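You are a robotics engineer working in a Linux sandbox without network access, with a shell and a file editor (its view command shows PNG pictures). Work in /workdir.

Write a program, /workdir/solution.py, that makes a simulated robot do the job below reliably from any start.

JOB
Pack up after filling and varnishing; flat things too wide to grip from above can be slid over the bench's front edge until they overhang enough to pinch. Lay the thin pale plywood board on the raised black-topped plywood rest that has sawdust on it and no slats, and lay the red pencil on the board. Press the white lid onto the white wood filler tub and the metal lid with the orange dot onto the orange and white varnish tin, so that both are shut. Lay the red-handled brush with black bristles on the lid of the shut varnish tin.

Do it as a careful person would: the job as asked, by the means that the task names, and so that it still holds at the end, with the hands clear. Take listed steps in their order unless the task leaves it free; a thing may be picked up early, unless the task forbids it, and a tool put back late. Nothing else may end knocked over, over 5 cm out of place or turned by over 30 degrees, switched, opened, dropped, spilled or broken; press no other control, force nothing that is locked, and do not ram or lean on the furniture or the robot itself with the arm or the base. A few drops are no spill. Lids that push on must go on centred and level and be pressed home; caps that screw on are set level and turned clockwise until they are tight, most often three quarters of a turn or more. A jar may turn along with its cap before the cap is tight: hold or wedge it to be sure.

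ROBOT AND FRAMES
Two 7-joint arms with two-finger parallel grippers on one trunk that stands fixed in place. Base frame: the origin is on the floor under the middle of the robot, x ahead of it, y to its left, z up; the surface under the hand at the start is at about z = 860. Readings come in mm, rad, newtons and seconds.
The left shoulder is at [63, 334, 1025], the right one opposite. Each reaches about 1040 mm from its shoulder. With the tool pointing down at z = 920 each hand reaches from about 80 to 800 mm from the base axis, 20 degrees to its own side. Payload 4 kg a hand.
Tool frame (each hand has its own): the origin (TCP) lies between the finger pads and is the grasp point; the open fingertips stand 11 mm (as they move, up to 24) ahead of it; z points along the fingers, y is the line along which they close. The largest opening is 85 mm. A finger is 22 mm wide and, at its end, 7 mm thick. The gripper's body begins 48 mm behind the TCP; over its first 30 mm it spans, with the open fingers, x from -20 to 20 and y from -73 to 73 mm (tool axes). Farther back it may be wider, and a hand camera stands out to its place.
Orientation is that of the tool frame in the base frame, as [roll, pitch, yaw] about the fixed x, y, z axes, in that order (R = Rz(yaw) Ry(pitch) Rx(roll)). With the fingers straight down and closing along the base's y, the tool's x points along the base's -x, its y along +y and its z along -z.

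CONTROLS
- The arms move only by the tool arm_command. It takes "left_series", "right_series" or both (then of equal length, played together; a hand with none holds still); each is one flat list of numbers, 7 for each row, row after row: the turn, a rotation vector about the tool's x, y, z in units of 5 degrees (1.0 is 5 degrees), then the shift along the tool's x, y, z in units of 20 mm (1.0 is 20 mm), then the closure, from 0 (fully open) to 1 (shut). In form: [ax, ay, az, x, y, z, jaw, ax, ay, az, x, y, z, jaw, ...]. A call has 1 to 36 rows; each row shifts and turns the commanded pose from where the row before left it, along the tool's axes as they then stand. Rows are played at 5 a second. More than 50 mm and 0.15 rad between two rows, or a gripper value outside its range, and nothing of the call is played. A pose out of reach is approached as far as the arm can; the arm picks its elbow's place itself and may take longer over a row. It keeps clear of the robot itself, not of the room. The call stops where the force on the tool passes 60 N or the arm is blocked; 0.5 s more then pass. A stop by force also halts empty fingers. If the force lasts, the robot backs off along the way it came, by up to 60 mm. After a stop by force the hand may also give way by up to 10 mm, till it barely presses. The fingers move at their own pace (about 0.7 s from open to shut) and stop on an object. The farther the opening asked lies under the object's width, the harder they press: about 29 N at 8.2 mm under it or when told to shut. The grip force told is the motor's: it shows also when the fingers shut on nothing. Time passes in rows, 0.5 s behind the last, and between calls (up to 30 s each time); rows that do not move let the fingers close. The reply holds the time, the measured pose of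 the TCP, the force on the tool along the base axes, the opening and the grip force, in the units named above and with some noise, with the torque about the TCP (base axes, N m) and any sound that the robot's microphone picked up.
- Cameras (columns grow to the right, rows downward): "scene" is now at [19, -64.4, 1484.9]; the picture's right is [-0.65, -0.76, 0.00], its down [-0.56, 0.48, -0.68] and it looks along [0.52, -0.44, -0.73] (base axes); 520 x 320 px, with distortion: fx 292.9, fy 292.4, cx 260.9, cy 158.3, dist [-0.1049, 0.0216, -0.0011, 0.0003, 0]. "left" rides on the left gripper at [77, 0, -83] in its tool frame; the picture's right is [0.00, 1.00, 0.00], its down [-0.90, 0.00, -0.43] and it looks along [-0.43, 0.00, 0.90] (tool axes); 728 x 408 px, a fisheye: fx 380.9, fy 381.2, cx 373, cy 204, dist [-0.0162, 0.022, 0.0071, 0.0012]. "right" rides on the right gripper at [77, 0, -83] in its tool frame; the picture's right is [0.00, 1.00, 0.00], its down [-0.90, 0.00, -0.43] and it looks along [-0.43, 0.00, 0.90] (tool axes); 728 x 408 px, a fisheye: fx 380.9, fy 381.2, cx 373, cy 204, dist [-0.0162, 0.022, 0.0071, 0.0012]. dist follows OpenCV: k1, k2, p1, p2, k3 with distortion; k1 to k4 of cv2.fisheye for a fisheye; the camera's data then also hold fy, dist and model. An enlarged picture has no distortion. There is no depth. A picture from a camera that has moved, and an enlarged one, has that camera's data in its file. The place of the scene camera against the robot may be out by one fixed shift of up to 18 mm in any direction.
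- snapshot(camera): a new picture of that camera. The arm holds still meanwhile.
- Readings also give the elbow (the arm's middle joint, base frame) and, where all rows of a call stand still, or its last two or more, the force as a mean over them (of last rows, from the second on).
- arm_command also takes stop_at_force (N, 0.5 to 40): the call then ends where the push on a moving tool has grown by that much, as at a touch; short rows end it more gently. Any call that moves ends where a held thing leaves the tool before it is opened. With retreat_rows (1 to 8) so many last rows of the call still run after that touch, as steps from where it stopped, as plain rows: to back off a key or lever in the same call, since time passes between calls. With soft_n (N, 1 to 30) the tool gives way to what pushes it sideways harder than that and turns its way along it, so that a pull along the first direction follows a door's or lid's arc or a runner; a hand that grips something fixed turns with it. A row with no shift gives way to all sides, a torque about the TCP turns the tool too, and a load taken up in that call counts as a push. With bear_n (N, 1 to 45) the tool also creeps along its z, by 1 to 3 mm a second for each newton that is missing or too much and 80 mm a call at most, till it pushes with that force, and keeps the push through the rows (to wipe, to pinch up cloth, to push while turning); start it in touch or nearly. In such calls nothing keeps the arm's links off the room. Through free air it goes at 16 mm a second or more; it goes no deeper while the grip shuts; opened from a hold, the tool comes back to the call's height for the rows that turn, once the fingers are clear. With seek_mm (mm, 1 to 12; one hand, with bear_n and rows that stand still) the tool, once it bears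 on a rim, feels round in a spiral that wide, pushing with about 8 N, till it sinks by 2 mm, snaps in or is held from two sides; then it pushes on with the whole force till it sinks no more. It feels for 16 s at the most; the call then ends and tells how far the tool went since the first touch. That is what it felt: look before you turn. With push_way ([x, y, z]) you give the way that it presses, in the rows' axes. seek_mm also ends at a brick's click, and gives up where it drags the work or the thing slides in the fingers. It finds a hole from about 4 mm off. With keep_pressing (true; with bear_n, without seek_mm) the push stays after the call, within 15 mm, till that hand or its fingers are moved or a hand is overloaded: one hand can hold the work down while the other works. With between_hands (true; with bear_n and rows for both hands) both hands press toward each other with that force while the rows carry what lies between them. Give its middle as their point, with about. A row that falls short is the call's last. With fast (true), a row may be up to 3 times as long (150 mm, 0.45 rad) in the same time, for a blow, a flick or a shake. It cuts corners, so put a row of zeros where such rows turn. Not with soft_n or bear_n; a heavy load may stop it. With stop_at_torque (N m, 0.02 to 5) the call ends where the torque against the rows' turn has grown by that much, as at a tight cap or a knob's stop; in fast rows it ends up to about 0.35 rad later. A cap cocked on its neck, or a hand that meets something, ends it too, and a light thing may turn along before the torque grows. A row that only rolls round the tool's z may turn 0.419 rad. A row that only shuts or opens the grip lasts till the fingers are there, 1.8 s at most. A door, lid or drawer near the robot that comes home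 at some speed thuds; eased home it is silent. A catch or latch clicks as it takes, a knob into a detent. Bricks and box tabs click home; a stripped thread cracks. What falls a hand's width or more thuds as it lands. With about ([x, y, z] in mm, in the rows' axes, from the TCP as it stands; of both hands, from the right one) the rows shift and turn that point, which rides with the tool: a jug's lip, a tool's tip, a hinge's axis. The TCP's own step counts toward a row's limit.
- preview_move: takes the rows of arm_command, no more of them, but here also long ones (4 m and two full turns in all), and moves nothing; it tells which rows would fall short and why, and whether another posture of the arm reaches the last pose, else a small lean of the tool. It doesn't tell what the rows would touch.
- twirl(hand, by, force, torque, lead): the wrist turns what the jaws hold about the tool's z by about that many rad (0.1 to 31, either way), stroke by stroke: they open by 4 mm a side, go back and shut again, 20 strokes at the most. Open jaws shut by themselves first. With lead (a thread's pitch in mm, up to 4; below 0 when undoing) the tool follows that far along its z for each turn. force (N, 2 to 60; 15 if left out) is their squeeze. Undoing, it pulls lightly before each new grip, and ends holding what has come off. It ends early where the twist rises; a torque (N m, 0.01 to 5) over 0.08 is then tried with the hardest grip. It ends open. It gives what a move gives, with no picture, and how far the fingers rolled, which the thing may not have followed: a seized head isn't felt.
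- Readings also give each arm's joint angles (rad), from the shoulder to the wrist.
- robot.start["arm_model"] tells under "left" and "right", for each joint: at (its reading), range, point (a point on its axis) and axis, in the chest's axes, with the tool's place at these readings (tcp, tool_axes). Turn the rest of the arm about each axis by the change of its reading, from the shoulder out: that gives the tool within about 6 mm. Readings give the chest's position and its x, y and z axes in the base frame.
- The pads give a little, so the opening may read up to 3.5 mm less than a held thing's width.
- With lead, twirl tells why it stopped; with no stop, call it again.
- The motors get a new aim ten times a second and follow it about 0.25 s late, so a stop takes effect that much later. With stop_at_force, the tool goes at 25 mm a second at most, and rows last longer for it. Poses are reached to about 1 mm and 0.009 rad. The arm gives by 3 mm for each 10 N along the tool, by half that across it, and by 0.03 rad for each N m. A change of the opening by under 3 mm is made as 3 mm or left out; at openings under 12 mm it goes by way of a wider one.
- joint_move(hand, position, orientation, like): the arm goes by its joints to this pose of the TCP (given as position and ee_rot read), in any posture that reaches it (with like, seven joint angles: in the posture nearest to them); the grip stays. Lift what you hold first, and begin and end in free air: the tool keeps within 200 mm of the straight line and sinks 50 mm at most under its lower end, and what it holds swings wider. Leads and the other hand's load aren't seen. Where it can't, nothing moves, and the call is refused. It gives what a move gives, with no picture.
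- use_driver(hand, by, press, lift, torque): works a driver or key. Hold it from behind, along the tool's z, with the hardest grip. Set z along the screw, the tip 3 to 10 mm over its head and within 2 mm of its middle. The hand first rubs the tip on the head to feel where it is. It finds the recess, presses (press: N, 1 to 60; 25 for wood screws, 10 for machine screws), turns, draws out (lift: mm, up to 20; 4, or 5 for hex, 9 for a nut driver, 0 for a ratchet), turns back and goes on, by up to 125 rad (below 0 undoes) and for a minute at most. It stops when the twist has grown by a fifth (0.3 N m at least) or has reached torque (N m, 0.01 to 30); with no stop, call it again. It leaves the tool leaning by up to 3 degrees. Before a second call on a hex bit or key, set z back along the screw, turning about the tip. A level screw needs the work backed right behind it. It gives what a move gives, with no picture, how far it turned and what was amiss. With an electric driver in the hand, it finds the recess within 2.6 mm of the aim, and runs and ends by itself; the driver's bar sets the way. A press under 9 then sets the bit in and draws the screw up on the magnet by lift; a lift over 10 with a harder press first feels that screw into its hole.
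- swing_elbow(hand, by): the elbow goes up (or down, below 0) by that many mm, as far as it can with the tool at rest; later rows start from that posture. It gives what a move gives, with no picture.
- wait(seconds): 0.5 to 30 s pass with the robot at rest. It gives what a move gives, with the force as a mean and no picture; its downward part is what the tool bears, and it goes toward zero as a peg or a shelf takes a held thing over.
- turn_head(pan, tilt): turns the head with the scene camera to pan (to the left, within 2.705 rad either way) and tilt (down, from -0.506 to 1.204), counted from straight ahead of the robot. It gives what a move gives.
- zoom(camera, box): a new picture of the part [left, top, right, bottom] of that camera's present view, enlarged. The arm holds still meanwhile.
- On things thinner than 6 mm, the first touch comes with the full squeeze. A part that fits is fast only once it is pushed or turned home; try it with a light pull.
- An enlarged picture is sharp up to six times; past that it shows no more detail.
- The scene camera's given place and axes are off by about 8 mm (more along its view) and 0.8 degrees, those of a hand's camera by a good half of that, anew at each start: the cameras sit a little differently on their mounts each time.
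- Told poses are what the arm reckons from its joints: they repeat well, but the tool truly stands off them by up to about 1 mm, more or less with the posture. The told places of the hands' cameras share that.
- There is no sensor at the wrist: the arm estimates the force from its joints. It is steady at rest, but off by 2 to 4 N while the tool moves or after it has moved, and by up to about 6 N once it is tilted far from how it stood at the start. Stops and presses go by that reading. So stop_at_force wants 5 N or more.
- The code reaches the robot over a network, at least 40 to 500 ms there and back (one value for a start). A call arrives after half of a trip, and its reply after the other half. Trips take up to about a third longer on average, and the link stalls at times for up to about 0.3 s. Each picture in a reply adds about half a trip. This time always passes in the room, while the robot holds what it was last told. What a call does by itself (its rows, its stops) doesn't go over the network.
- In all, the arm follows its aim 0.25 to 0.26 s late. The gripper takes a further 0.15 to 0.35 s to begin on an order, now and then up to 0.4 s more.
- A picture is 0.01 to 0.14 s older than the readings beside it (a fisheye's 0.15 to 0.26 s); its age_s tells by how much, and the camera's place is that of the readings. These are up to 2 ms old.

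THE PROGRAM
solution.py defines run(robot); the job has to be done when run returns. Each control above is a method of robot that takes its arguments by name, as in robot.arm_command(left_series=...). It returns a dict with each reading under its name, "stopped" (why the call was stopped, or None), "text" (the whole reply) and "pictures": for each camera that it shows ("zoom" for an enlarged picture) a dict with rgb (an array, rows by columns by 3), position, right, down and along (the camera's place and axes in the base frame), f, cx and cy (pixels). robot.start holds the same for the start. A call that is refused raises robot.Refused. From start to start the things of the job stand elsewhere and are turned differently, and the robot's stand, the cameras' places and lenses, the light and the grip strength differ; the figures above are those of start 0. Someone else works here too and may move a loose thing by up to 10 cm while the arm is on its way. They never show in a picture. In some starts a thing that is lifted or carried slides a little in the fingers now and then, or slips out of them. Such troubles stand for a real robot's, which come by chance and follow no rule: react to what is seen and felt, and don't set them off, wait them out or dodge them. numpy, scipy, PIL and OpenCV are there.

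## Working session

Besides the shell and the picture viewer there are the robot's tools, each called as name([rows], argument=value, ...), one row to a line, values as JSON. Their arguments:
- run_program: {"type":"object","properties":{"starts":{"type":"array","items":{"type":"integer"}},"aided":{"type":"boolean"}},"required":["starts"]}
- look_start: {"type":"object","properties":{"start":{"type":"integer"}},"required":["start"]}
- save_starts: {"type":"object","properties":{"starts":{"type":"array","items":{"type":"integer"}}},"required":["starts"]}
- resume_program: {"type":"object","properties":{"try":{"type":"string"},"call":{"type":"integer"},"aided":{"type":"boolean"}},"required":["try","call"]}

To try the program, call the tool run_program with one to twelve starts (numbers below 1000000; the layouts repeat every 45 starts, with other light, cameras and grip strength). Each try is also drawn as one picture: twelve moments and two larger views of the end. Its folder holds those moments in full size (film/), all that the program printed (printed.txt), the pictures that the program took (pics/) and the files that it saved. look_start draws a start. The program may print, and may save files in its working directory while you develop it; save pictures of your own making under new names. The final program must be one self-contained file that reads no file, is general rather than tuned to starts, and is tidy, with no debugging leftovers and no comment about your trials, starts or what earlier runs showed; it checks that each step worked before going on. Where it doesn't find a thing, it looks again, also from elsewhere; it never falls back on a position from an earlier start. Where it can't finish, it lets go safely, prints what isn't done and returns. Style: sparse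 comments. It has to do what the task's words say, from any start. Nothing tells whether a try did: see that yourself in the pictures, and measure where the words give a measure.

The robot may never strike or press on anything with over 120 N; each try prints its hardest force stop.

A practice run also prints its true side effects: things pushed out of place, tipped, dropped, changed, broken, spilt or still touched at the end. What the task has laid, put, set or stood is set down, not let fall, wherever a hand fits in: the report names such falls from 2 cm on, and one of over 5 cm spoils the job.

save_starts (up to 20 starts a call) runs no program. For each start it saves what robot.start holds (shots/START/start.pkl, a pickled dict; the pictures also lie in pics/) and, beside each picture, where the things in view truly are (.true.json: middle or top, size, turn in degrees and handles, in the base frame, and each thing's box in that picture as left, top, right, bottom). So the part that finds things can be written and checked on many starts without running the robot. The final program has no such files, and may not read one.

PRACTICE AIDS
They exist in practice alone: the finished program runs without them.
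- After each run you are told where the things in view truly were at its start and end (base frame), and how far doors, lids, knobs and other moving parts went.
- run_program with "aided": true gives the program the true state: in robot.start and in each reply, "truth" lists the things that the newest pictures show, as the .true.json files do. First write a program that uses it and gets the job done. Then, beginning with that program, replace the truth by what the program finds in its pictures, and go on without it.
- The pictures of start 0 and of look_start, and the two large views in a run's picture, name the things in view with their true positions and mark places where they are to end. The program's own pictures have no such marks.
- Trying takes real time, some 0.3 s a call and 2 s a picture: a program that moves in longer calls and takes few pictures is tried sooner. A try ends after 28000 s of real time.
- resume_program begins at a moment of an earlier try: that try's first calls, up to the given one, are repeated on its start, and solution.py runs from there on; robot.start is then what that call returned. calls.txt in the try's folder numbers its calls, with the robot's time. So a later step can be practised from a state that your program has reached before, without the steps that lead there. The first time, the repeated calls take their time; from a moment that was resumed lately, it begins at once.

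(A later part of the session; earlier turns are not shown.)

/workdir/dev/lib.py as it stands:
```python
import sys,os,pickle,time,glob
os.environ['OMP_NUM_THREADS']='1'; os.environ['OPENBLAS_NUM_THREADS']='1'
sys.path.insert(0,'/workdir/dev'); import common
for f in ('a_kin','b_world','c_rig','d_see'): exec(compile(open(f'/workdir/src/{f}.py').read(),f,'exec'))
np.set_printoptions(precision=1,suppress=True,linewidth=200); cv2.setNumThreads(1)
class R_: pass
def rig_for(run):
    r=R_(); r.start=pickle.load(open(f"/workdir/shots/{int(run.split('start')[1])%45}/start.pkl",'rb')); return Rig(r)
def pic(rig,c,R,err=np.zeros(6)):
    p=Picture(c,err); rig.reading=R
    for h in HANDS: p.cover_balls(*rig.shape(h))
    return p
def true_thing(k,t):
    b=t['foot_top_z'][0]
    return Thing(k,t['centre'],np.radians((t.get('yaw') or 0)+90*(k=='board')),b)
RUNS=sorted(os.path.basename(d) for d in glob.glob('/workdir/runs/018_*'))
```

```bash
cd /workdir; cat src/f_job.py
```

```text
# How far the middle stays behind the bench's edge for the pinch, how deep the fingers take the thing,
# and how much extra room the lower finger keeps from what the thing is set on.
PINCH = {'board': (83., 28., 9.), 'white lid': (14., 14., 0.), 'metal lid': (17., 15., 2.5)}
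# Where along a slim thing the fingers may take it, how wide it is there, and the cost of that hold.
HOLDS = {'pencil': ((0, 8, 0.), (20, 8, 0.2), (-20, 8, 0.2), (45, 8, 0.5), (-45, 8, 0.5)),
         'brush': ((27, 39, 0.), (-34, 18, 0.2), (-60, 23, 0.4))}
# How far a centred lid sinks over its pot's rim.
SKIRT = {'white lid': 5., 'metal lid': 0.}


def lowest_tip(rot, opening):
    """From the TCP to the middle of the fingertips' lowest edge."""
    side = 0. if abs(rot[2, 0]) < 0.05 else -11. * np.sign(rot[2, 0])
    return rot @ [side, 0., tip_length(opening)]


def drawn_back(pose, by):
    return shifted(pose, by * unit(EZ - pose[1][:, 2]))


def way_out(pose):
    return [shifted(pose, -40 * pose[1][:, 2]), shifted(pose, 60 * EZ - 45 * pose[1][:, 2])]


def stances(shoulder, xy, leans):
    """Ways to put the fingertips on a place from above: the lean, the turn from the arm's line, the tool's axes."""
    radial = bearing(xy - shoulder[:2])
    for turn in np.radians(np.arange(-150, 181, 30)):
        yield 0., abs(turn), downward(radial + np.pi + turn)
    for turn, lean in itertools.product(np.radians(np.arange(-100, 101, 25)), leans):
        yield lean, abs(turn), downward(radial + np.pi + turn, -lean)


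def hand_cost(poses, opening, solids, least=4., easy=25.):
    return float(tightness(sweep_gap(poses, hand_balls(opening), solids), least, easy))


def add_hand_cost(option):
    yield option.extended(hand_cost(option.poses, option.opening, option.near), [])


def lies_on(thing, support, within):
    return abs(thing.base - support.top) < 20 and norm(thing.xy - support.xy) < within


class Job(Lookout):
    """The steps of the job."""

    def __init__(self, robot):
        super().__init__(robot)
        self.carrying, self.regrips = None, 0

    def give_up(self, retreat, trouble):
        self.rig.move(self.hand, [retreat], 15.)
        raise trouble

    def in_the_way(self, way):
        """What a thing would meet when it is slid through these places."""
        points = np.vstack([a.outline() + (b.outline() - a.outline()) * t
                            for a, b in zip(way, way[1:]) for t in np.linspace(0.1, 1, 10)])
        near = [s for s in self.solids(way[0].kind, bench=False) if s.top > way[0].base + 1 and s.base < way[0].top]
        return [s for s in near if s.flat_distance(points).min() < min(7, s.flat_distance(way[0].outline()).min() - 3)]

    def drags(self, way):
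        thing = way[0]
        opening = {'board': 50., 'brush': 13., 'pencil': 0.5}.get(thing.kind, 30.)
        others = [s for s in self.solids(thing.kind) if s.top > thing.top]
        offsets = {'brush': np.outer([15, -55, 65], thing.axis), 'board': np.outer([0, 110, -110], thing.axis)}
        for hand, offset in itertools.product(HANDS, offsets.get(thing.kind, [(thing.long == 0) * 10 * self.edge.inward])):
            for lean, turn, rot in stances(self.rig.chain[hand].shoulder, thing.xy + offset, (0.3, 0.55, 0.8, 1.05)):
                on = (at(thing.xy + offset, thing.top) - lowest_tip(rot, opening), rot)
                slide = [carried(on, thing, place) for place in way]
                poses = [shifted(on, 70 * EZ)] + slide + [shifted(slide[-1], 70 * EZ)]
                cost = 0.8 * lean + 0.02 * turn + norm(offset) / 100 + 0.2 * (hand != self.hand)
                yield Option(cost, hand, poses, opening, add_hand_cost, near=others)

    def drag(self, way):
        """Presses the fingertips on a thing and slides it through these places."""
        thing, plan = way[0], self.begin(self.drags(way))
        rig, hand, hover, on = self.rig, plan.hand, *plan.poses[:2]
        rig.move(hand, [shifted(on, 16 * EZ)], 20.)
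        if self.has_moved(thing, 5. + thing.wide / 10):
            self.give_up(hover, Moved(thing.kind))
        if not rig.touch(hand, -26 * EZ) or not -6 < rig.pose(hand)[0][2] - on[0][2] < 12:
            self.give_up(hover, Trouble(f'the fingers did not come down on the {thing.kind}'))
        if self.has_moved(thing, 5. + thing.wide / 10):
            self.give_up(hover, Moved(thing.kind))
        slide = [rig.aim[hand]] * 3 + [(at(p, rig.aim[hand][0][2]), rot) for p, rot in plan.poses[2:-1]]
        # Both the arm and the thing lag a little behind the aim.
        last = slide[-1][0] - slide[-2][0]
        slide[-1] = shifted(slide[-1], unit(last) * (3.5 + min(0.06 * norm(last), 3.5)))
        stopped = rig.play(hand, slide, 6., 0.05, bear_n=9., push_way=(-EZ @ on[1]).tolist())
        self.expect(way[-1])
        rig.move(hand, [shifted(rig.aim[hand], 70 * EZ)], 20.)
        if stopped:
            raise Trouble(stopped)

    def free_places(self, thing, keep_clear=()):
        """Places on the bench with room round them, and their costs."""
        u, v = np.meshgrid(np.arange(self.span[0] + 100, self.span[1] - 80, 25.), np.arange(80, 400, 25.))
        others = self.solids(thing.kind, bench=False) + list(keep_clear)
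        places = []
        for xy in self.edge.xy(u.ravel(), v.ravel()):
            for turn in np.radians([0, 45, -45, 90, -90]) if thing.long else [0]:
                place = thing.moved(xy, thing.yaw + turn, BENCH_Z)
                rim = place.outline()
                room = min([s.flat_distance(rim).min() - 45 * (s.top > BENCH_Z + 30) for s in others] + [self.edge.v(rim).min()])
                if room > 18:
                    places.append((norm(xy - thing.xy) / 400 + 0.15 * abs(turn) + max(50 - room, 0) / 100, place))
        places.sort(key=lambda entry: entry[0])
        spread = []
        for cost, place in places:
            if len(spread) < 12 and all(norm(place.xy - p.xy) > 70 or abs(place.yaw - p.yaw) > 1 for _, p in spread):
                spread.append((cost, place))
        return spread

    def relocate(self, thing, places):
        """Lifts, or else slides, a thing to one of these places on the bench."""
        if thing.kind in HOLDS:
            try:
                return self.pick_and_lay(thing, places)
            except OutOfReach:
                pass
        for _, place in places:
            along = thing.moved(thing.xy + thing.axis * ((place.xy - thing.xy) @ thing.axis))
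            for way in ([thing, place], [thing, along, place]):
                if not self.in_the_way(way) and self.rig.best(self.drags(way), self.solids()):
                    return self.drag(way)
        raise OutOfReach(f'there is no way to move the {thing.kind}')

    def grasps(self, thing, goals):
        """Options to take a slim thing from above; fingers that come askew turn it straight as they close."""
        others = [s for s in self.solids(thing.kind) if s.top > thing.base + 1]
        for (along, width, cost), skew, flip, lean in itertools.product(HOLDS[thing.kind], (0, 0.3, -0.3), (0, np.pi),
                                                                        (0, -0.3, 0.3, -0.55, 0.55, -0.8)):
            spot, yaw, opening = thing.xy + along * thing.axis, thing.yaw + skew, width + 21 + 25 * abs(skew)
            rot = downward(yaw + flip, lean)
            take = (at(spot, thing.base + 1.5) - lowest_tip(rot, opening), rot)
            for hand in HANDS:
                yield Option(cost + 0.5 * abs(lean) + 2 * abs(skew) + 0.1 * (hand != self.hand), hand, [drawn_back(take, 75), take], opening,
                             self.add_places, thing=thing.moved(spot - along * heading(yaw), yaw), goals=goals, width=width, near=others)

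    def add_places(self, option):
        room = hand_cost(option.poses, option.opening, option.near, 3., 20.)
        for cost, goal in option.goals:
            if self.rig.in_range(option.hand, carried(option.poses[1], option.thing, goal)):
                yield option.extended(room + cost, [], self.add_carry, goal=goal)

    def add_carry(self, option):
        """Lifts straight up or, at the end of the arm's reach, already a share of the way toward the goal.

        A high way is best, since a slim thing may swing down between the fingers.
        """
        thing, take = option.thing, option.poses[1]
        lay, load = carried(take, thing, option.goal), np.vstack([load_balls(thing, take), hand_balls(option.width)])
        end, across, above_rests = [lay, drawn_back(lay, 60)], dense([take, lay]), take[0][2] - thing.base + REST_Z
        room = hand_cost(end, option.opening, [s for s in option.near if s.top > option.goal.base + 1])
        for cost, height in ((0., above_rests + 100), (0.4, above_rests + 65), (0.8, max(take[0][2], lay[0][2]) + 35)):
            for share in (0, 0.2, 0.4):
                way = [(at(p, height), rot) for p, rot in (across[int(share * len(across))], lay)]
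                if self.rig.in_range(option.hand, way[0], 12.) and sweep_gap(way, load, option.near) > 18:
                    if share == 0 or sweep_gap([shifted(take, 15 * EZ), way[0]], load, option.near) > 8:
                        yield option.extended(room + cost + share / 2, way + end)
                        break

    def close_on(self, plan, least, most):
        if not least < self.rig.grip(plan.hand, 0.) < most:
            self.rig.grip(plan.hand, plan.opening)
            self.give_up(plan.poses[0], Trouble(f'the {plan.thing.kind} is not between the fingers'))
        self.carrying = plan
        self.expect(plan.thing)

    def take_aim(self, plan, over, lay, support):
        """Brings the load over its goal, allowing for a slide in the fingers and for a support that was moved."""
        rig, goal = self.rig, plan.goal
        planned, now = goal.moved(base=goal.base + over[0][2] - lay[0][2]), support
        self.expect(planned)
        cameras = plan.hand, self.onlooker(planned) if goal.kind in PINCH else 'scene'
        held = self.whereabouts(planned, 30. + goal.long / 4, 5. + goal.wide / 6, cameras, 0.6)
        if not held and goal.kind == 'brush' and self.regrips < 2:
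            self.regrips += 1
            raise Trouble('the brush has swung in the fingers')
        held = held or planned
        self.expect(held)
        if isinstance(support, Thing):
            now = self.whereabouts(support, 16., 5., cameras) or self.whereabouts(support, 120., 5., cameras, 0.6)
            self.expect(now or support)
        rig.park(HANDS[plan.hand == 'left'], self.solids())
        if support and not now:
            raise Moved(support.kind)
        if held is not planned or now is not support:
            goals = [(0., goal.moved(goal.xy + (now.xy - support.xy if support else 0)))]
            if goal.kind in PINCH:
                goals = [(cost + abs(place.yaw - held.yaw), place) for cost, place in self.settings(held, over, now, 2.)]
            others = self.solids(goal.kind, bench=False) + rig.body
            for _, goal in sorted(goals, key=lambda entry: entry[0]):
                lay = carried(over, held, goal)
                way = [over, (at(lay[0], over[0][2]), lay[1]), lay]
                room = min(sweep_gap(way, hand_balls(rig.width(plan.hand)), [s for s in others if s.flat_distance(goal.xy) > 0]),
                           sweep_gap(way[:2], load_balls(held, over), others))
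                if room > 4 and rig.reaches(plan.hand, way[1:]):
                    over = way[1]
                    break
            else:
                raise Trouble(f'the {goal.kind} cannot be set down as it is held')
        rig.move(plan.hand, [over], 15., 0.06, exact=True)
        return lay, goal

    def release(self, opening, place):
        self.rig.grip(self.hand, opening)
        self.carrying = None
        self.expect(place)

    def set_down(self, lay):
        """Lowers the held thing until it lies; one that hangs askew is levelled by a little more push."""
        rig, hand = self.rig, self.hand
        for _ in range(3):
            if not rig.touch(hand, lay[0] - 8 * EZ - rig.aim[hand][0]):
                raise Trouble('there is nothing under the held thing')
            if rig.pose(hand)[0][2] < lay[0][2] + 6:
                return
        if rig.pose(hand)[0][2] > lay[0][2] + 18:
            raise Trouble('the held thing is caught on something')

    def pick_and_lay(self, thing, goals, support=None):
        """Takes a slim thing from above and lays it at one of the goals, given with their costs."""
        plan = self.begin(self.grasps(thing, goals))
        rig, hand = self.rig, plan.hand
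        hover, take, lifted, over, lay, _ = plan.poses
        rig.move(hand, [shifted(take, 0.3 * (hover[0] - take[0]))], 20., exact=True)
        if self.has_moved(thing):
            self.give_up(hover, Moved(thing.kind))
        if rig.play(hand, [shifted(take, 3 * EZ)], 4., stop_at_force=7.):
            self.give_up(hover, Trouble(f'the fingers did not get round the {thing.kind}'))
        rig.touch(hand, -7 * EZ)
        rig.move(hand, [(rig.pose(hand)[0] + (tip_length(plan.width) - tip_length(plan.opening) + 1) * EZ, take[1])])
        if self.has_moved(thing):
            self.give_up(hover, Moved(thing.kind))
        self.close_on(plan, plan.width - 6, plan.width + 5)
        rig.move(hand, [shifted(take, 15 * EZ)], 5.)
        rig.move(hand, [lifted, over], 25., 0.08)
        lay, goal = self.take_aim(plan, over, lay, support)
        self.set_down(lay)
        self.release(rig.width(hand) + 16, goal)
        rig.move(hand, [drawn_back(rig.aim[hand], 60)], 12.)

    def bring(self, thing, goals_for, support):
        """Lays a slim thing on the support, by way of a handier place on the bench if it has to be."""
        try:
            self.pick_and_lay(thing, goals_for(thing), support)
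        except OutOfReach:
            onward = [(cost, place, self.rig.best(self.grasps(place, goals_for(place)), self.solids(thing.kind)))
                      for cost, place in self.free_places(thing)]
            self.relocate(thing, [(cost + plan.cost, place) for cost, place, plan in onward if plan])
            thing = self.find(thing.kind)
            self.pick_and_lay(thing, goals_for(thing), support)

    def pinches(self, thing):
        """Poses that take an overhanging thing between level fingers, with their costs."""
        depth = PINCH[thing.kind][1]
        for turn, side in itertools.product(np.radians(np.arange(-70, 71, 10)), (1, -1)):
            if thing.long:
                toward = thing.axis * np.sign(thing.axis @ self.edge.inward)
                tips = [(abs(off) / 200, thing.xy - (thing.long - depth) * toward + off * perp(toward)) for off in (0, 20, -20, 42, -42)]
            else:
                tips = [(0., thing.xy - (thing.radius - depth) * heading(self.edge.yaw + 0.4 * turn))]
            rot = level(self.edge.yaw + turn, side)
            for cost, tip in tips:
                yield cost + 0.35 * turn ** 2, (at(tip, thing.middle[2]) - tip_length(0) * rot[:, 2], rot)
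< truncated lines 272-299 >
...r pose in poses[1:]) or sweep_gap(poses[1:], load, solids) < 8:
                continue
            if sweep_gap(poses[:2], load, solids) > min(8, sweep_gap(poses[:1], load, solids) - 3):
                cost += hand_cost(poses, 8., solids)
                if np.isfinite(cost):
                    found += 1
                    yield cost, poses
            if found == 3:
                return

    def transfers(self, thing, support, extra=0., **details):
        """Options to pinch an overhanging thing and set it on the support."""
        for (cost, take), hand in itertools.product(self.pinches(thing), HANDS):
            yield Option(extra + cost, hand, [shifted(take, -45 * take[1][:, 2]), take], 36., self.add_room,
                         thing=thing, support=support, **details)

    def add_room(self, option):
        front, body = option.poses, hand_balls(36.)
        cost = 0.3 * hand_cost(front, 10., [self.bench], 2., 8.) + hand_cost(front, 36., self.solids(option.thing.kind, bench=False) + self.rig.body)
        behind = sweep_gap(front, body[body[:, 2] < -70], [option.thing, self.bench])
        yield option.extended(cost + float(tightness(behind, 5, 20)), [], self.add_lifts)

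    def add_lifts(self, option):
        for cost, poses in self.lifts(option.hand, option.thing, option.poses[1], self.solids(option.thing.kind) + self.rig.body):
            yield option.extended(cost, poses, self.add_goals)

    def add_goals(self, option):
        for cost, goal in self.settings(option.thing, option.poses[1], option.support):
            lay = carried(option.poses[1], option.thing, goal)
            if self.rig.in_range(option.hand, lay):
                yield option.extended(cost, [], self.add_setting, goal=goal)

    def add_setting(self, option):
        thing, take, raised = option.thing, option.poses[1], option.poses[-1]
        lay, others = carried(take, thing, option.goal), self.solids(thing.kind, bench=False) + self.rig.body
        end = [lay] + way_out(lay)
        cost = hand_cost([shifted(lay, 65 * EZ)] + end, 40., [s for s in others if s is not option.support], 5.)
        for height in (65., 100., 135.) if np.isfinite(cost) else ():
            way = [(at(raised[0], lay[0][2] + height), raised[1]), shifted(lay, height * EZ)]
            gaps = sweep_gap(way, hand_balls(8.), others), sweep_gap(way + [shifted(lay, 20 * EZ)], load_balls(thing, take), others)
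            if min(gaps) > 14:
                yield option.extended(cost + height / 1000, way + end, None if thing.long else self.add_centring)
                return

    def add_centring(self, option):
        """Favours a setting from which the same hand goes straight on to centre the lid."""
        for cost, poses in self.crook_pushes(option.goal, option.support):
            yield option.extended(cost, poses)
        yield option.extended(1., [], self.add_other_hand)

    def add_other_hand(self, option):
        pushes = self.crook_pushes(option.goal, option.support)
        plan = self.rig.best([Option(cost, hand, poses, 50.) for cost, poses in pushes for hand in HANDS], self.solids())
        yield option.extended(plan.cost if plan else np.inf, [])

    def slide_to_edge(self, thing, support):
        """Brings a flat thing to where it overhangs and an arm can pinch it, or first clears its way."""
        edge, options = self.edge, []
        u, v = edge.u(thing.xy), edge.v(thing.xy)
        straight = thing.yaw - wrap(2 * (thing.yaw - edge.yaw)) / 2 if thing.long else thing.yaw
        for shift in (0, 15, 45, -45, 90, -90, 140, -140):
            end = thing.moved(edge.xy(u + shift, PINCH[thing.kind][0]), straight)
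            ways = [[thing, end]] + [[thing, end.moved(edge.xy(*via)), end] for via in ((u + shift, v), (u, PINCH[thing.kind][0] + 25))]
            blocked, way = min(((self.in_the_way(way), way) for way in ways), key=lambda entry: len(entry[0]))
            if all(isinstance(s, Thing) and s.top < BENCH_Z + 30 for s in blocked):
                options += self.transfers(end, support, abs(shift) / 200 + 1.5 * len(blocked), way=way, blocked=blocked)
        plan = self.rig.best(options, self.solids(thing.kind))
        if not plan:
            raise OutOfReach(f'no arm can take the {thing.kind} from the edge')
        way = plan.way
        if plan.blocked:
            lane = [a.moved(a.xy + (b.xy - a.xy) * t) for a, b in zip(way, way[1:]) for t in np.linspace(0, 1, 5)]
            blocker = self.find(plan.blocked[0].kind)
            self.relocate(blocker, self.free_places(blocker, lane))
        else:
            self.drag(way)

    def reach_overhang(self, thing, support):
        """Slides a flat thing until it overhangs enough, and brings a hand in front of it."""
        for _ in range(7):
            askew = abs(wrap(2 * (thing.yaw - self.edge.yaw))) / 2 if thing.long else 0
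            if self.edge.v(thing.xy) < PINCH[thing.kind][0] + (8 if thing.long else 4) and askew < 0.2:
                try:
                    return self.begin(self.transfers(thing, support))
                except OutOfReach:
                    thing = self.find(thing.kind)
            self.slide_to_edge(thing, support)
            thing = self.find(thing.kind)
        raise Trouble(f'the {thing.kind} does not come to the edge')

    def pinch_and_set(self, thing, support):
        plan = self.reach_overhang(thing, support)
        rig, hand = self.rig, plan.hand
        rig.move(hand, plan.poses[:1], exact=True)
        if rig.play(hand, plan.poses[1:2], 5., stop_at_force=8.):
            self.give_up(plan.poses[0], Trouble(f'the fingers did not get round the {thing.kind}'))
        self.close_on(plan, max(0.8, thing.height - 4), thing.height + 3)
        rig.move(hand, plan.poses[2:7], 25., 0.08)
        lay, goal = self.take_aim(plan, *plan.poses[6:8], support)
        rig.touch(hand, lay[0] + (-1 if thing.long else 0.5) * EZ - rig.aim[hand][0], 6.)
        if rig.pose(hand)[0][2] > lay[0][2] + 12:
            raise Trouble(f'the {thing.kind} is caught on something')
        rig.grip(hand, thing.height + 9)
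        self.release(44. if thing.kind == 'white lid' else 30., goal)
        rig.move(hand, way_out(lay)[:1], 8.)
        rig.move(hand, way_out(lay)[1:])

    def crook_pushes(self, lid, pot, firm=True):
        """Ways to push a lid to the middle of its pot between two fingers, with their costs.

        The thin lid is no wider than its full tin, so the fingers' edges slant over it and stay clear of the tin.
        """
        offset, opening, thin = norm(pot.xy - lid.xy), lid.radius, lid.radius < pot.radius
        nest, tip = np.sqrt(lid.radius ** 2 - (opening / 2) ** 2), tip_length(opening)
        for turn, slant in itertools.product(np.radians(np.arange(-176, 180, 11 if offset > 8 else 22)), (0.48, 0.25) if thin else (0., 0.28)):
            # Friction lets the crook make up for only a small part of an offset to the side.
            left_over = offset * np.interp(abs(turn), [0.32, 1.3], [0, 1])
            if left_over > 3:
                continue
            yaw = bearing(pot.xy - lid.xy) + turn
            ahead, overshoot = at(heading(yaw), 0.), 3 * slant - 1 + 1.2 * firm if thin else 3.5 + 2.5 * firm
            holds = [(0., downward(yaw + np.pi, slant - np.pi / 2), [0. if thin else 4., 0., tip])]
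            holds += [(0.2, downward(yaw + np.pi * (side > 0), side * slant), [11. * side, 0., tip - 14]) for side in (1, -1) if side * slant < 0.4]
            for cost, rot, at_rim in holds:
                home = (at(pot.xy, pot.top + thin * lid.height) - rot @ at_rim, rot)
                first, last = shifted(home, -(nest + offset + 16) * ahead), shifted(home, (overshoot - nest) * ahead)
                off = shifted(last, -14 * ahead)
                poses = [shifted(first, 55 * EZ), first, last, off, shifted(off, 55 * EZ)]
                cost += abs(np.sin(turn)) * offset / 20 + left_over / 4 + (1 - 2 * slant if thin else slant)
                yield cost + hand_cost(poses[:3], opening, self.solids(lid.kind, pot.kind)), poses

    def centre_lid(self, lid, pot, firm):
        plan = self.begin(Option(cost + 0.8 * (hand != self.hand), hand, poses, lid.radius)
                          for cost, poses in self.crook_pushes(lid, pot, firm) for hand in HANDS)
        rig, hand = self.rig, plan.hand
        hover, first, last, off, above = plan.poses
        if self.has_moved(lid, 10.):
            raise Moved(lid.kind)
        rig.move(hand, [shifted(first, 30 * EZ)], exact=True)
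        if rig.play(hand, [first], 5., stop_at_force=7.) or self.has_moved(lid, 10.):
            self.give_up(hover, Moved(lid.kind))
        rig.play(hand, [last], 2.5, stop_at_force=10.)
        self.expect(lid.moved(pot.xy, base=pot.top - SKIRT[lid.kind]))
        rig.move(hand, [off], 3.)
        rig.move(hand, [above])

    def press_lid(self, lid, pot):
        """Presses on the lid's middle and listens for it to snap home."""
        options = []
        for hand in HANDS:
            for lean, turn, rot in stances(self.rig.chain[hand].shoulder, lid.xy, (0.5, 0.9, 1.25)):
                on = (at(lid.xy, pot.top) - lowest_tip(rot, 20.), rot)
                poses = [shifted(on, 60 * EZ), shifted(on, -8 * EZ)]
                cost = 0.3 * np.sin(2 * lean) + 0.02 * turn + 0.8 * (hand != self.hand)
                options.append(Option(cost, hand, poses, 20., add_hand_cost, near=self.solids(lid.kind, pot.kind)))
        plan = self.begin(options)
        rig, hand, hover = self.rig, plan.hand, plan.poses[0]
        rig.move(hand, [shifted(hover, -40 * EZ)], exact=True)
        if self.has_moved(lid, 8.):
            self.give_up(hover, Moved(lid.kind))
        if rig.touch(hand, -26 * EZ):
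            rig.play(hand, [shifted(rig.aim[hand], -14 * EZ)], 0.4, stop_at_force=30.)
            rig.play(hand, [], still=8, bear_n=28., push_way=(-EZ @ hover[1]).tolist())
            rig.play(hand, [shifted(rig.pose(hand), 4 * EZ)], 1.5)
        try:
            rig.move(hand, [hover], 15.)
        finally:
            if 'snap' in rig.heard or 'click' in rig.heard:
                self.snapped.add(pot.kind)

    def lay_board(self):
        board = self.find('board')
        if board.base < REST_Z - 20:
            self.pinch_and_set(board, self.rest)
            board = self.find('board')
        if lies_on(board, self.rest, 250) and not lies_on(board, self.rest, 15):
            self.drag([board, board.moved(self.rest.xy)])

    def lay_pencil(self):
        def goals_for(pencil):
            board = self.things['board']
            first = wrap(2 * (board.yaw - pencil.yaw)) / 2
            turns = [(abs(skew), first + half + skew) for half in (0, np.pi, -np.pi) for skew in (0, 0.25, -0.25, 0.5, -0.5)]
            return [(0.6 * skew + 0.05 * abs(turn), pencil.moved(board.xy, pencil.yaw + turn, board.top))
                    for skew, turn in turns if abs(turn) < 3]

        self.bring(self.find('pencil'), goals_for, self.things['board'])

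    def shut(self, kind):
        self.snapped.discard(kind)
        lid, pot = self.find(LID_OF[kind]), self.find(kind)
        self.rig.heard, again = '', lies_on(lid, pot, pot.radius + 10)
        if not again:
            self.pinch_and_set(lid, pot)
            lid, pot = self.things[lid.kind], self.things[kind]
        try:
            self.centre_lid(lid, pot, again)
        except OutOfReach:
            self.drag([lid, lid.moved(pot.xy)])
        self.press_lid(self.things[lid.kind], pot)

    def lay_brush(self):
        def goals_for(brush):
            lid = self.things['metal lid']
            return [(0.05 * abs(turn), brush.moved(lid.xy - 6 * heading(brush.yaw + turn), brush.yaw + turn, lid.top))
                    for turn in np.radians(np.arange(-170, 171, 20))]

        self.bring(self.find('brush'), goals_for, self.things['metal lid'])

    def is_on(self, kind, support, within):
        return kind not in self.unsure and support is not None and lies_on(self.things[kind], support, within)

    def missing(self):
        """The steps that are not done, in their order."""
        board, pencil, tub, tin, lid = map(self.things.get, ('board', 'pencil', 'tub', 'tin', 'metal lid'))
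        steps = [('lay the board on the rest', self.lay_board, self.is_on('board', self.rest, 25)),
                 ('lay the pencil on the board', self.lay_pencil,
                  self.is_on('pencil', board, 60) and board.flat_distance(pencil.outline()).max() < 0),
                 ('shut the filler tub', lambda: self.shut('tub'), 'tub' in self.snapped and self.is_on('white lid', tub, 8)),
                 ('shut the varnish tin', lambda: self.shut('tin'), 'tin' in self.snapped and self.is_on('metal lid', tin, 8)),
                 ('lay the brush on the tin', self.lay_brush, self.is_on('brush', lid, 25))]
        return [(name, step) for name, step, done in steps if not done]

    def let_go(self):
        """Feels back along the way it came with what is still held, and puts that down where it was taken."""
        rig, hand, plan, self.carrying = self.rig, self.hand, self.carrying, None
        if plan and rig.width(hand) > 0.8:
            take = plan.poses[1]
            way = dense([shifted(take, 20 * EZ)] + plan.poses[2:7 if plan.thing.kind in PINCH else 4])
            for rise in (0, 30, 60):
                here = int(np.argmin([norm(p - rig.pose(hand)[0]) for p, _ in way]))
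                back = [(at(rig.aim[hand][0], way[here][0][2]), rig.aim[hand][1])] + way[here::-1]
                if not rig.play(hand, [shifted(pose, rise * EZ) for pose in back], stop_at_force=10.):
                    break
            rig.touch(hand, (take[0][2] - rig.aim[hand][0][2]) * EZ, 7.)
            self.release(plan.opening, plan.thing)
            rig.play(hand, [shifted(rig.aim[hand], plan.poses[0][0] - take[0])], 10.)
        elif plan or rig.reading['stopped']:
            rig.grip(hand, max(rig.opening[hand], 20.))

    def work(self):
        """Looks at how things stand and does the first step that is missing, until none is."""
        tries, problem = collections.Counter(), Trouble('it did not come out right')
        while max(tries.values(), default=0) < 10:
            name = 'look'
            try:
                self.refresh()
                if not self.missing():
                    return
                name, step = self.missing()[0]
                step()
            except (Trouble, self.robot.Refused) as trouble:
                problem = trouble
                self.let_go()
            tries[name] += 1 + 3 * (name == 'look')
        raise problem


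def run(robot):
    job = Job(robot)
    try:
        job.survey()
        job.work()
    except (Trouble, robot.Refused) as problem:
        print(f'Not done: {", ".join(name for name, _ in job.missing())} ({problem}).')
    with contextlib.suppress(Trouble, robot.Refused):
        job.clear_hands()
```

```bash
cd /workdir; cat dev/si.py; cat dev/ed.py; ls runs/030_start233/pics | head -100; ls runs/030_start233 runs/030_start233/film; cat runs/030_start233/printed.txt
```

```text
# re-run logged sightings with the present matcher: si.py runglob
from lib import *
from multiprocessing import Pool
exec(open('/workdir/src/e_look.py').read())
def records(run):
    f=open(f'/workdir/runs/{run}/sights.pkl','rb'); out=[]
    while True:
        try: out.append(pickle.load(f))
        except EOFError: return out
def lookout(run):
    n=int(run.split('start')[1])%45; L=Lookout(rig_for(run).robot); o,u,v=common.bench(n)
    L.raised=[Block(o+d*u+RESTS[k]@np.array([u,v]),970.) for k,d in zip(RESTS,(0,972))]+[Block(o+np.array([(825,-105),(1300,-105),(1300,125),(825,125)])@np.array([u,v]),1035.)]
    return L
def load(L,run,rec):
    (n,cam,err,scale),g,lim,r,seen,t,things,st=rec
    c,T,R,_=common.load_data(glob.glob(f'/workdir/runs/{run}/data/{n:03d}_*.png')[0]); L.rig.reading=R; L.errors[cam]=err
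    L.things={x[0]:Thing(*x) for x in things}
    return L.masked(c,cam,scale),Thing(*g)
def context(rec):
    st=[s.split()[0] for s in rec[7]]; g=rec[1]
    c=st[-1][:9] if st[-1]!='has_moved' else 'm/'+st[-2][:7]
    return c+(f'{rec[2][0]:.0f}' if c=='take_aim' else ''),g[0]+'^'*int(g[3]>900),'head' if rec[0][1]=='scene' else 'hand'
def one(run):
    L=lookout(run); out=[]
    for rec in records(run):
        if rec[2][0]>200 or rec[5] is None or 'calibrate_head' in rec[7][-1]: continue
        p,g=load(L,run,rec); s,sh,x=L.locate(p,g,*rec[2]); t=g.moved(rec[5]['centre'])
        n=L.locate(p,g,0.,0.)
        if 'find' not in rec[7][-1]: s,sh,x=n if n[0]>.8*s else (s,n[1],x)
        there=norm(t.xy-g.xy)<rec[2][0]+3 and abs(rec[5]['centre'][2]-g.middle[2])<15
        out.append((context(rec),there,s,sh,(apart(x.moved(yaw=t.yaw),t,p) if 'find' not in rec[7][-1] else norm(x.xy-t.xy)),f'{run[:3]}_{run[9:]}/{rec[0][0]}'))
    return out
if __name__=='__main__':
    runs=sorted(os.path.basename(d) for a in sys.argv[1:] for d in glob.glob(f'/workdir/runs/{a}*'))
    A=sum(Pool(2).map(one,runs),[])
    for key in sorted({a[0] for a in A}):
        B=[a for a in A if a[0]==key and a[1]]; C=[a for a in B if a[3]>.3]
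        if not C: print(*key,len(B),'hidden'); continue
        X=np.array([a[2:5] for a in C])
        print(f"{' '.join(key):28} n{len(C)}/{len(B)} share {X[:,1].min():.2f} {np.median(X[:,1]):.2f} score {X[:,0].min():.2f} {np.median(X[:,0]):.2f} err {np.median(X[:,2]):.1f} {X[:,2].max():.1f}",C[X[:,0].argmin()][5] if X[:,0].min()<.45 else '',C[X[:,2].argmax()][5] if X[:,2].max()>4.5 else '')
    print('absent:',[(a[5],a[0][1],round(float(a[2]),2),round(float(a[3]),1)) for a in A if not a[1] and a[3]>.3])
class F:
    def __init__(s,n): s.p=f'/workdir/{n}'; s.s=open(s.p).read()
    def rep(s,a,b,n=1):
        assert s.s.count(a)==n,(a,s.s.count(a)); s.s=s.s.replace(a,b); open(s.p,'w').write(s.s); return s
    def cut(s,a,b,new):
        i=s.s.index(a); j=s.s.index(b,i) if b else len(s.s); s.s=s.s[:i]+new+s.s[j:]; open(s.p,'w').write(s.s); return s
000_left.json
000_left.png
000_right.json
000_right.png
000_scene.json
000_scene.png
002_scene.json
002_scene.png
016_scene.json
016_scene.png
018_scene.json
018_scene.png
020_scene.json
020_scene.png
025_left.json
025_left.png
028_left.json
028_left.png
033_left.json
033_left.png
038_left.json
038_left.png
046_left.json
046_left.png
054_right.json
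054_right.png
058_right.json
058_right.png
062_right.json
062_right.png
068_right.json
068_right.png
074_right.json
074_right.png
077_scene.json
077_scene.png
081_zoom.json
081_zoom.png
086_zoom.json
086_zoom.png
089_zoom.json
089_zoom.png
094_zoom.json
094_zoom.png
098_zoom.json
098_zoom.png
101_zoom.json
101_zoom.png
105_zoom.json
105_zoom.png
108_zoom.json
108_zoom.png
109_zoom.json
109_zoom.png
110_zoom.json
110_zoom.png
111_zoom.json
111_zoom.png
113_zoom.json
113_zoom.png
114_zoom.json
114_zoom.png
115_zoom.json
115_zoom.png
116_zoom.json
116_zoom.png
117_zoom.json
117_zoom.png
118_zoom.json
118_zoom.png
119_zoom.json
119_zoom.png
120_zoom.json
120_zoom.png
121_zoom.json
121_zoom.png
122_zoom.json
122_zoom.png
127_zoom.json
127_zoom.png
133_zoom.json
133_zoom.png
136_zoom.json
136_zoom.png
143_zoom.json
143_zoom.png
155_zoom.json
155_zoom.png
156_zoom.json
156_zoom.png
170_zoom.json
170_zoom.png
181_zoom.json
181_zoom.png
183_zoom.json
183_zoom.png
187_zoom.json
187_zoom.png
188_zoom.json
188_zoom.png
runs/030_start233:
calls.txt
film
film.png
pics
printed.txt
solution.py

runs/030_start233/film:
00_0s.png
01_26s.png
02_67s.png
03_107s.png
04_158s.png
05_223s.png
06_351s.png
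07_491s.png
08_618s.png
09_728s.png
10_899s.png
11_1000s.png
Not done: shut the filler tub, shut the varnish tin, lay the brush on the tin (the tub is nowhere to be seen).
```

```bash
cd /workdir; cat > /tmp/m.py <<'E'
import cv2,numpy as np
ims=[cv2.resize(cv2.imread(f'/workdir/runs/030_start233/pics/{n}.png'),(400,300)) for n in ('025_left','054_right','018_scene','288_zoom','325_zoom','405_zoom')]
cv2.imwrite('/tmp/m.png',np.vstack([np.hstack(ims[:3]),np.hstack(ims[3:])]))
E
python /tmp/m.py; sed -n 1,60p src/b_world.py; sed -n 1,30p src/a_kin.py
```

```text
class Trouble(Exception):
    """A step did not go as it should."""


class Slipped(Trouble):
    """The held thing left the fingers."""


class Moved(Trouble):
    def __init__(self, kind):
        super().__init__(f'the {kind} is no longer where it was seen')


class OutOfReach(Trouble):
    """Neither arm can make the move."""


# Half length and half width of the straight part, rounding radius and height, in mm.
SHAPES = {
    'board': (135., 70., 0., 9.),
    'pencil': (82., 0., 4., 8.),
    'brush': (70., 0., 18., 13.),
    'tub': (0., 0., 40., 113.),
    'tin': (0., 0., 53., 117.),
    'white lid': (0., 0., 44., 9.5),
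    'metal lid': (0., 0., 52.5, 3.5),
    'sawdust rest': (200., 135., 0., 110.),
    'slat rest': (228., 135., 0., 110.),
}
# The corners of the rests' tops, clockwise, with x along the bench.
RESTS = {'sawdust rest': ((-197, -135), (-197, 60), (-125, 130), (188, 113), (209, 0), (209, -30), (88, -135), (-197, -135)),
         'slat rest': ((228, -135), (-144, -135), (-227, -50), (-214, 115), (228, 127))}
# Room kept free of the arms, from the sawdust rest's right end and the bench's edge: u0, u1, v0, v1, height.
CLUTTER = ((-1100, -425, 0, 900, 240), (-1100, -190, 295, 900, 290), (-210, -25, 270, 900, 90), (-90, -40, 230, 280, 122),
           (-2000, 2000, 530, 900, 80), (-2000, 2000, 620, 900, 1200))
KINDS = ('brush', 'pencil', 'white lid', 'metal lid', 'tub', 'tin', 'board')
LID_OF = {'tub': 'white lid', 'tin': 'metal lid'}
REST_Z = BENCH_Z + 110
SQUARE = np.array([(a / 6, b / 3) for a in range(-6, 7) for b in range(-3, 4) if abs(a) == 6 or abs(b) == 3])


def beyond(a, b):
    """The distance from a corner's inside, given the distances beyond its two sides."""
    return np.sqrt(np.maximum(a, 0) ** 2 + np.maximum(b, 0) ** 2) + np.minimum(np.maximum(a, b), 0)


class Thing:
    """An upright thing of the job, standing on a surface at the height base."""

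    def __init__(self, kind, xy, yaw=0., base=BENCH_Z):
        self.kind, self.xy, self.yaw, self.base = kind, np.array(xy[:2], float), float(yaw), float(base)
        self.long, self.wide, self.radius, self.height = SHAPES[kind]
        self.top = self.base + self.height
        self.middle = at(self.xy, self.base + self.height / 2)
        self.axis, self.across = self.axes = heading(self.yaw + np.array([0, np.pi / 2]))

    def moved(self, xy=None, yaw=None, base=None):
        return Thing(self.kind, self.xy if xy is None else xy, self.yaw if yaw is None else yaw,
"""Packs up the bench: board on the rest, pencil on the board, both lids pressed home, brush on the tin."""
import collections
import contextlib
import copy
import functools
import heapq
import itertools
import warnings

import cv2
import numpy as np
from scipy import ndimage
from scipy.optimize import least_squares
from scipy.spatial.transform import Rotation

HANDS = ('left', 'right')
BENCH_Z = 860.
IDENTITY = np.eye(3)
EY, EZ = IDENTITY[1:]
DOWN = np.diag([-1., 1., -1.])


def unit(v):
    v = np.asarray(v, float)
    return v / (norm(v)[..., None] + 1e-12)


def norm(v):
    return np.sqrt(np.einsum('...i,...i', v, v))
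```

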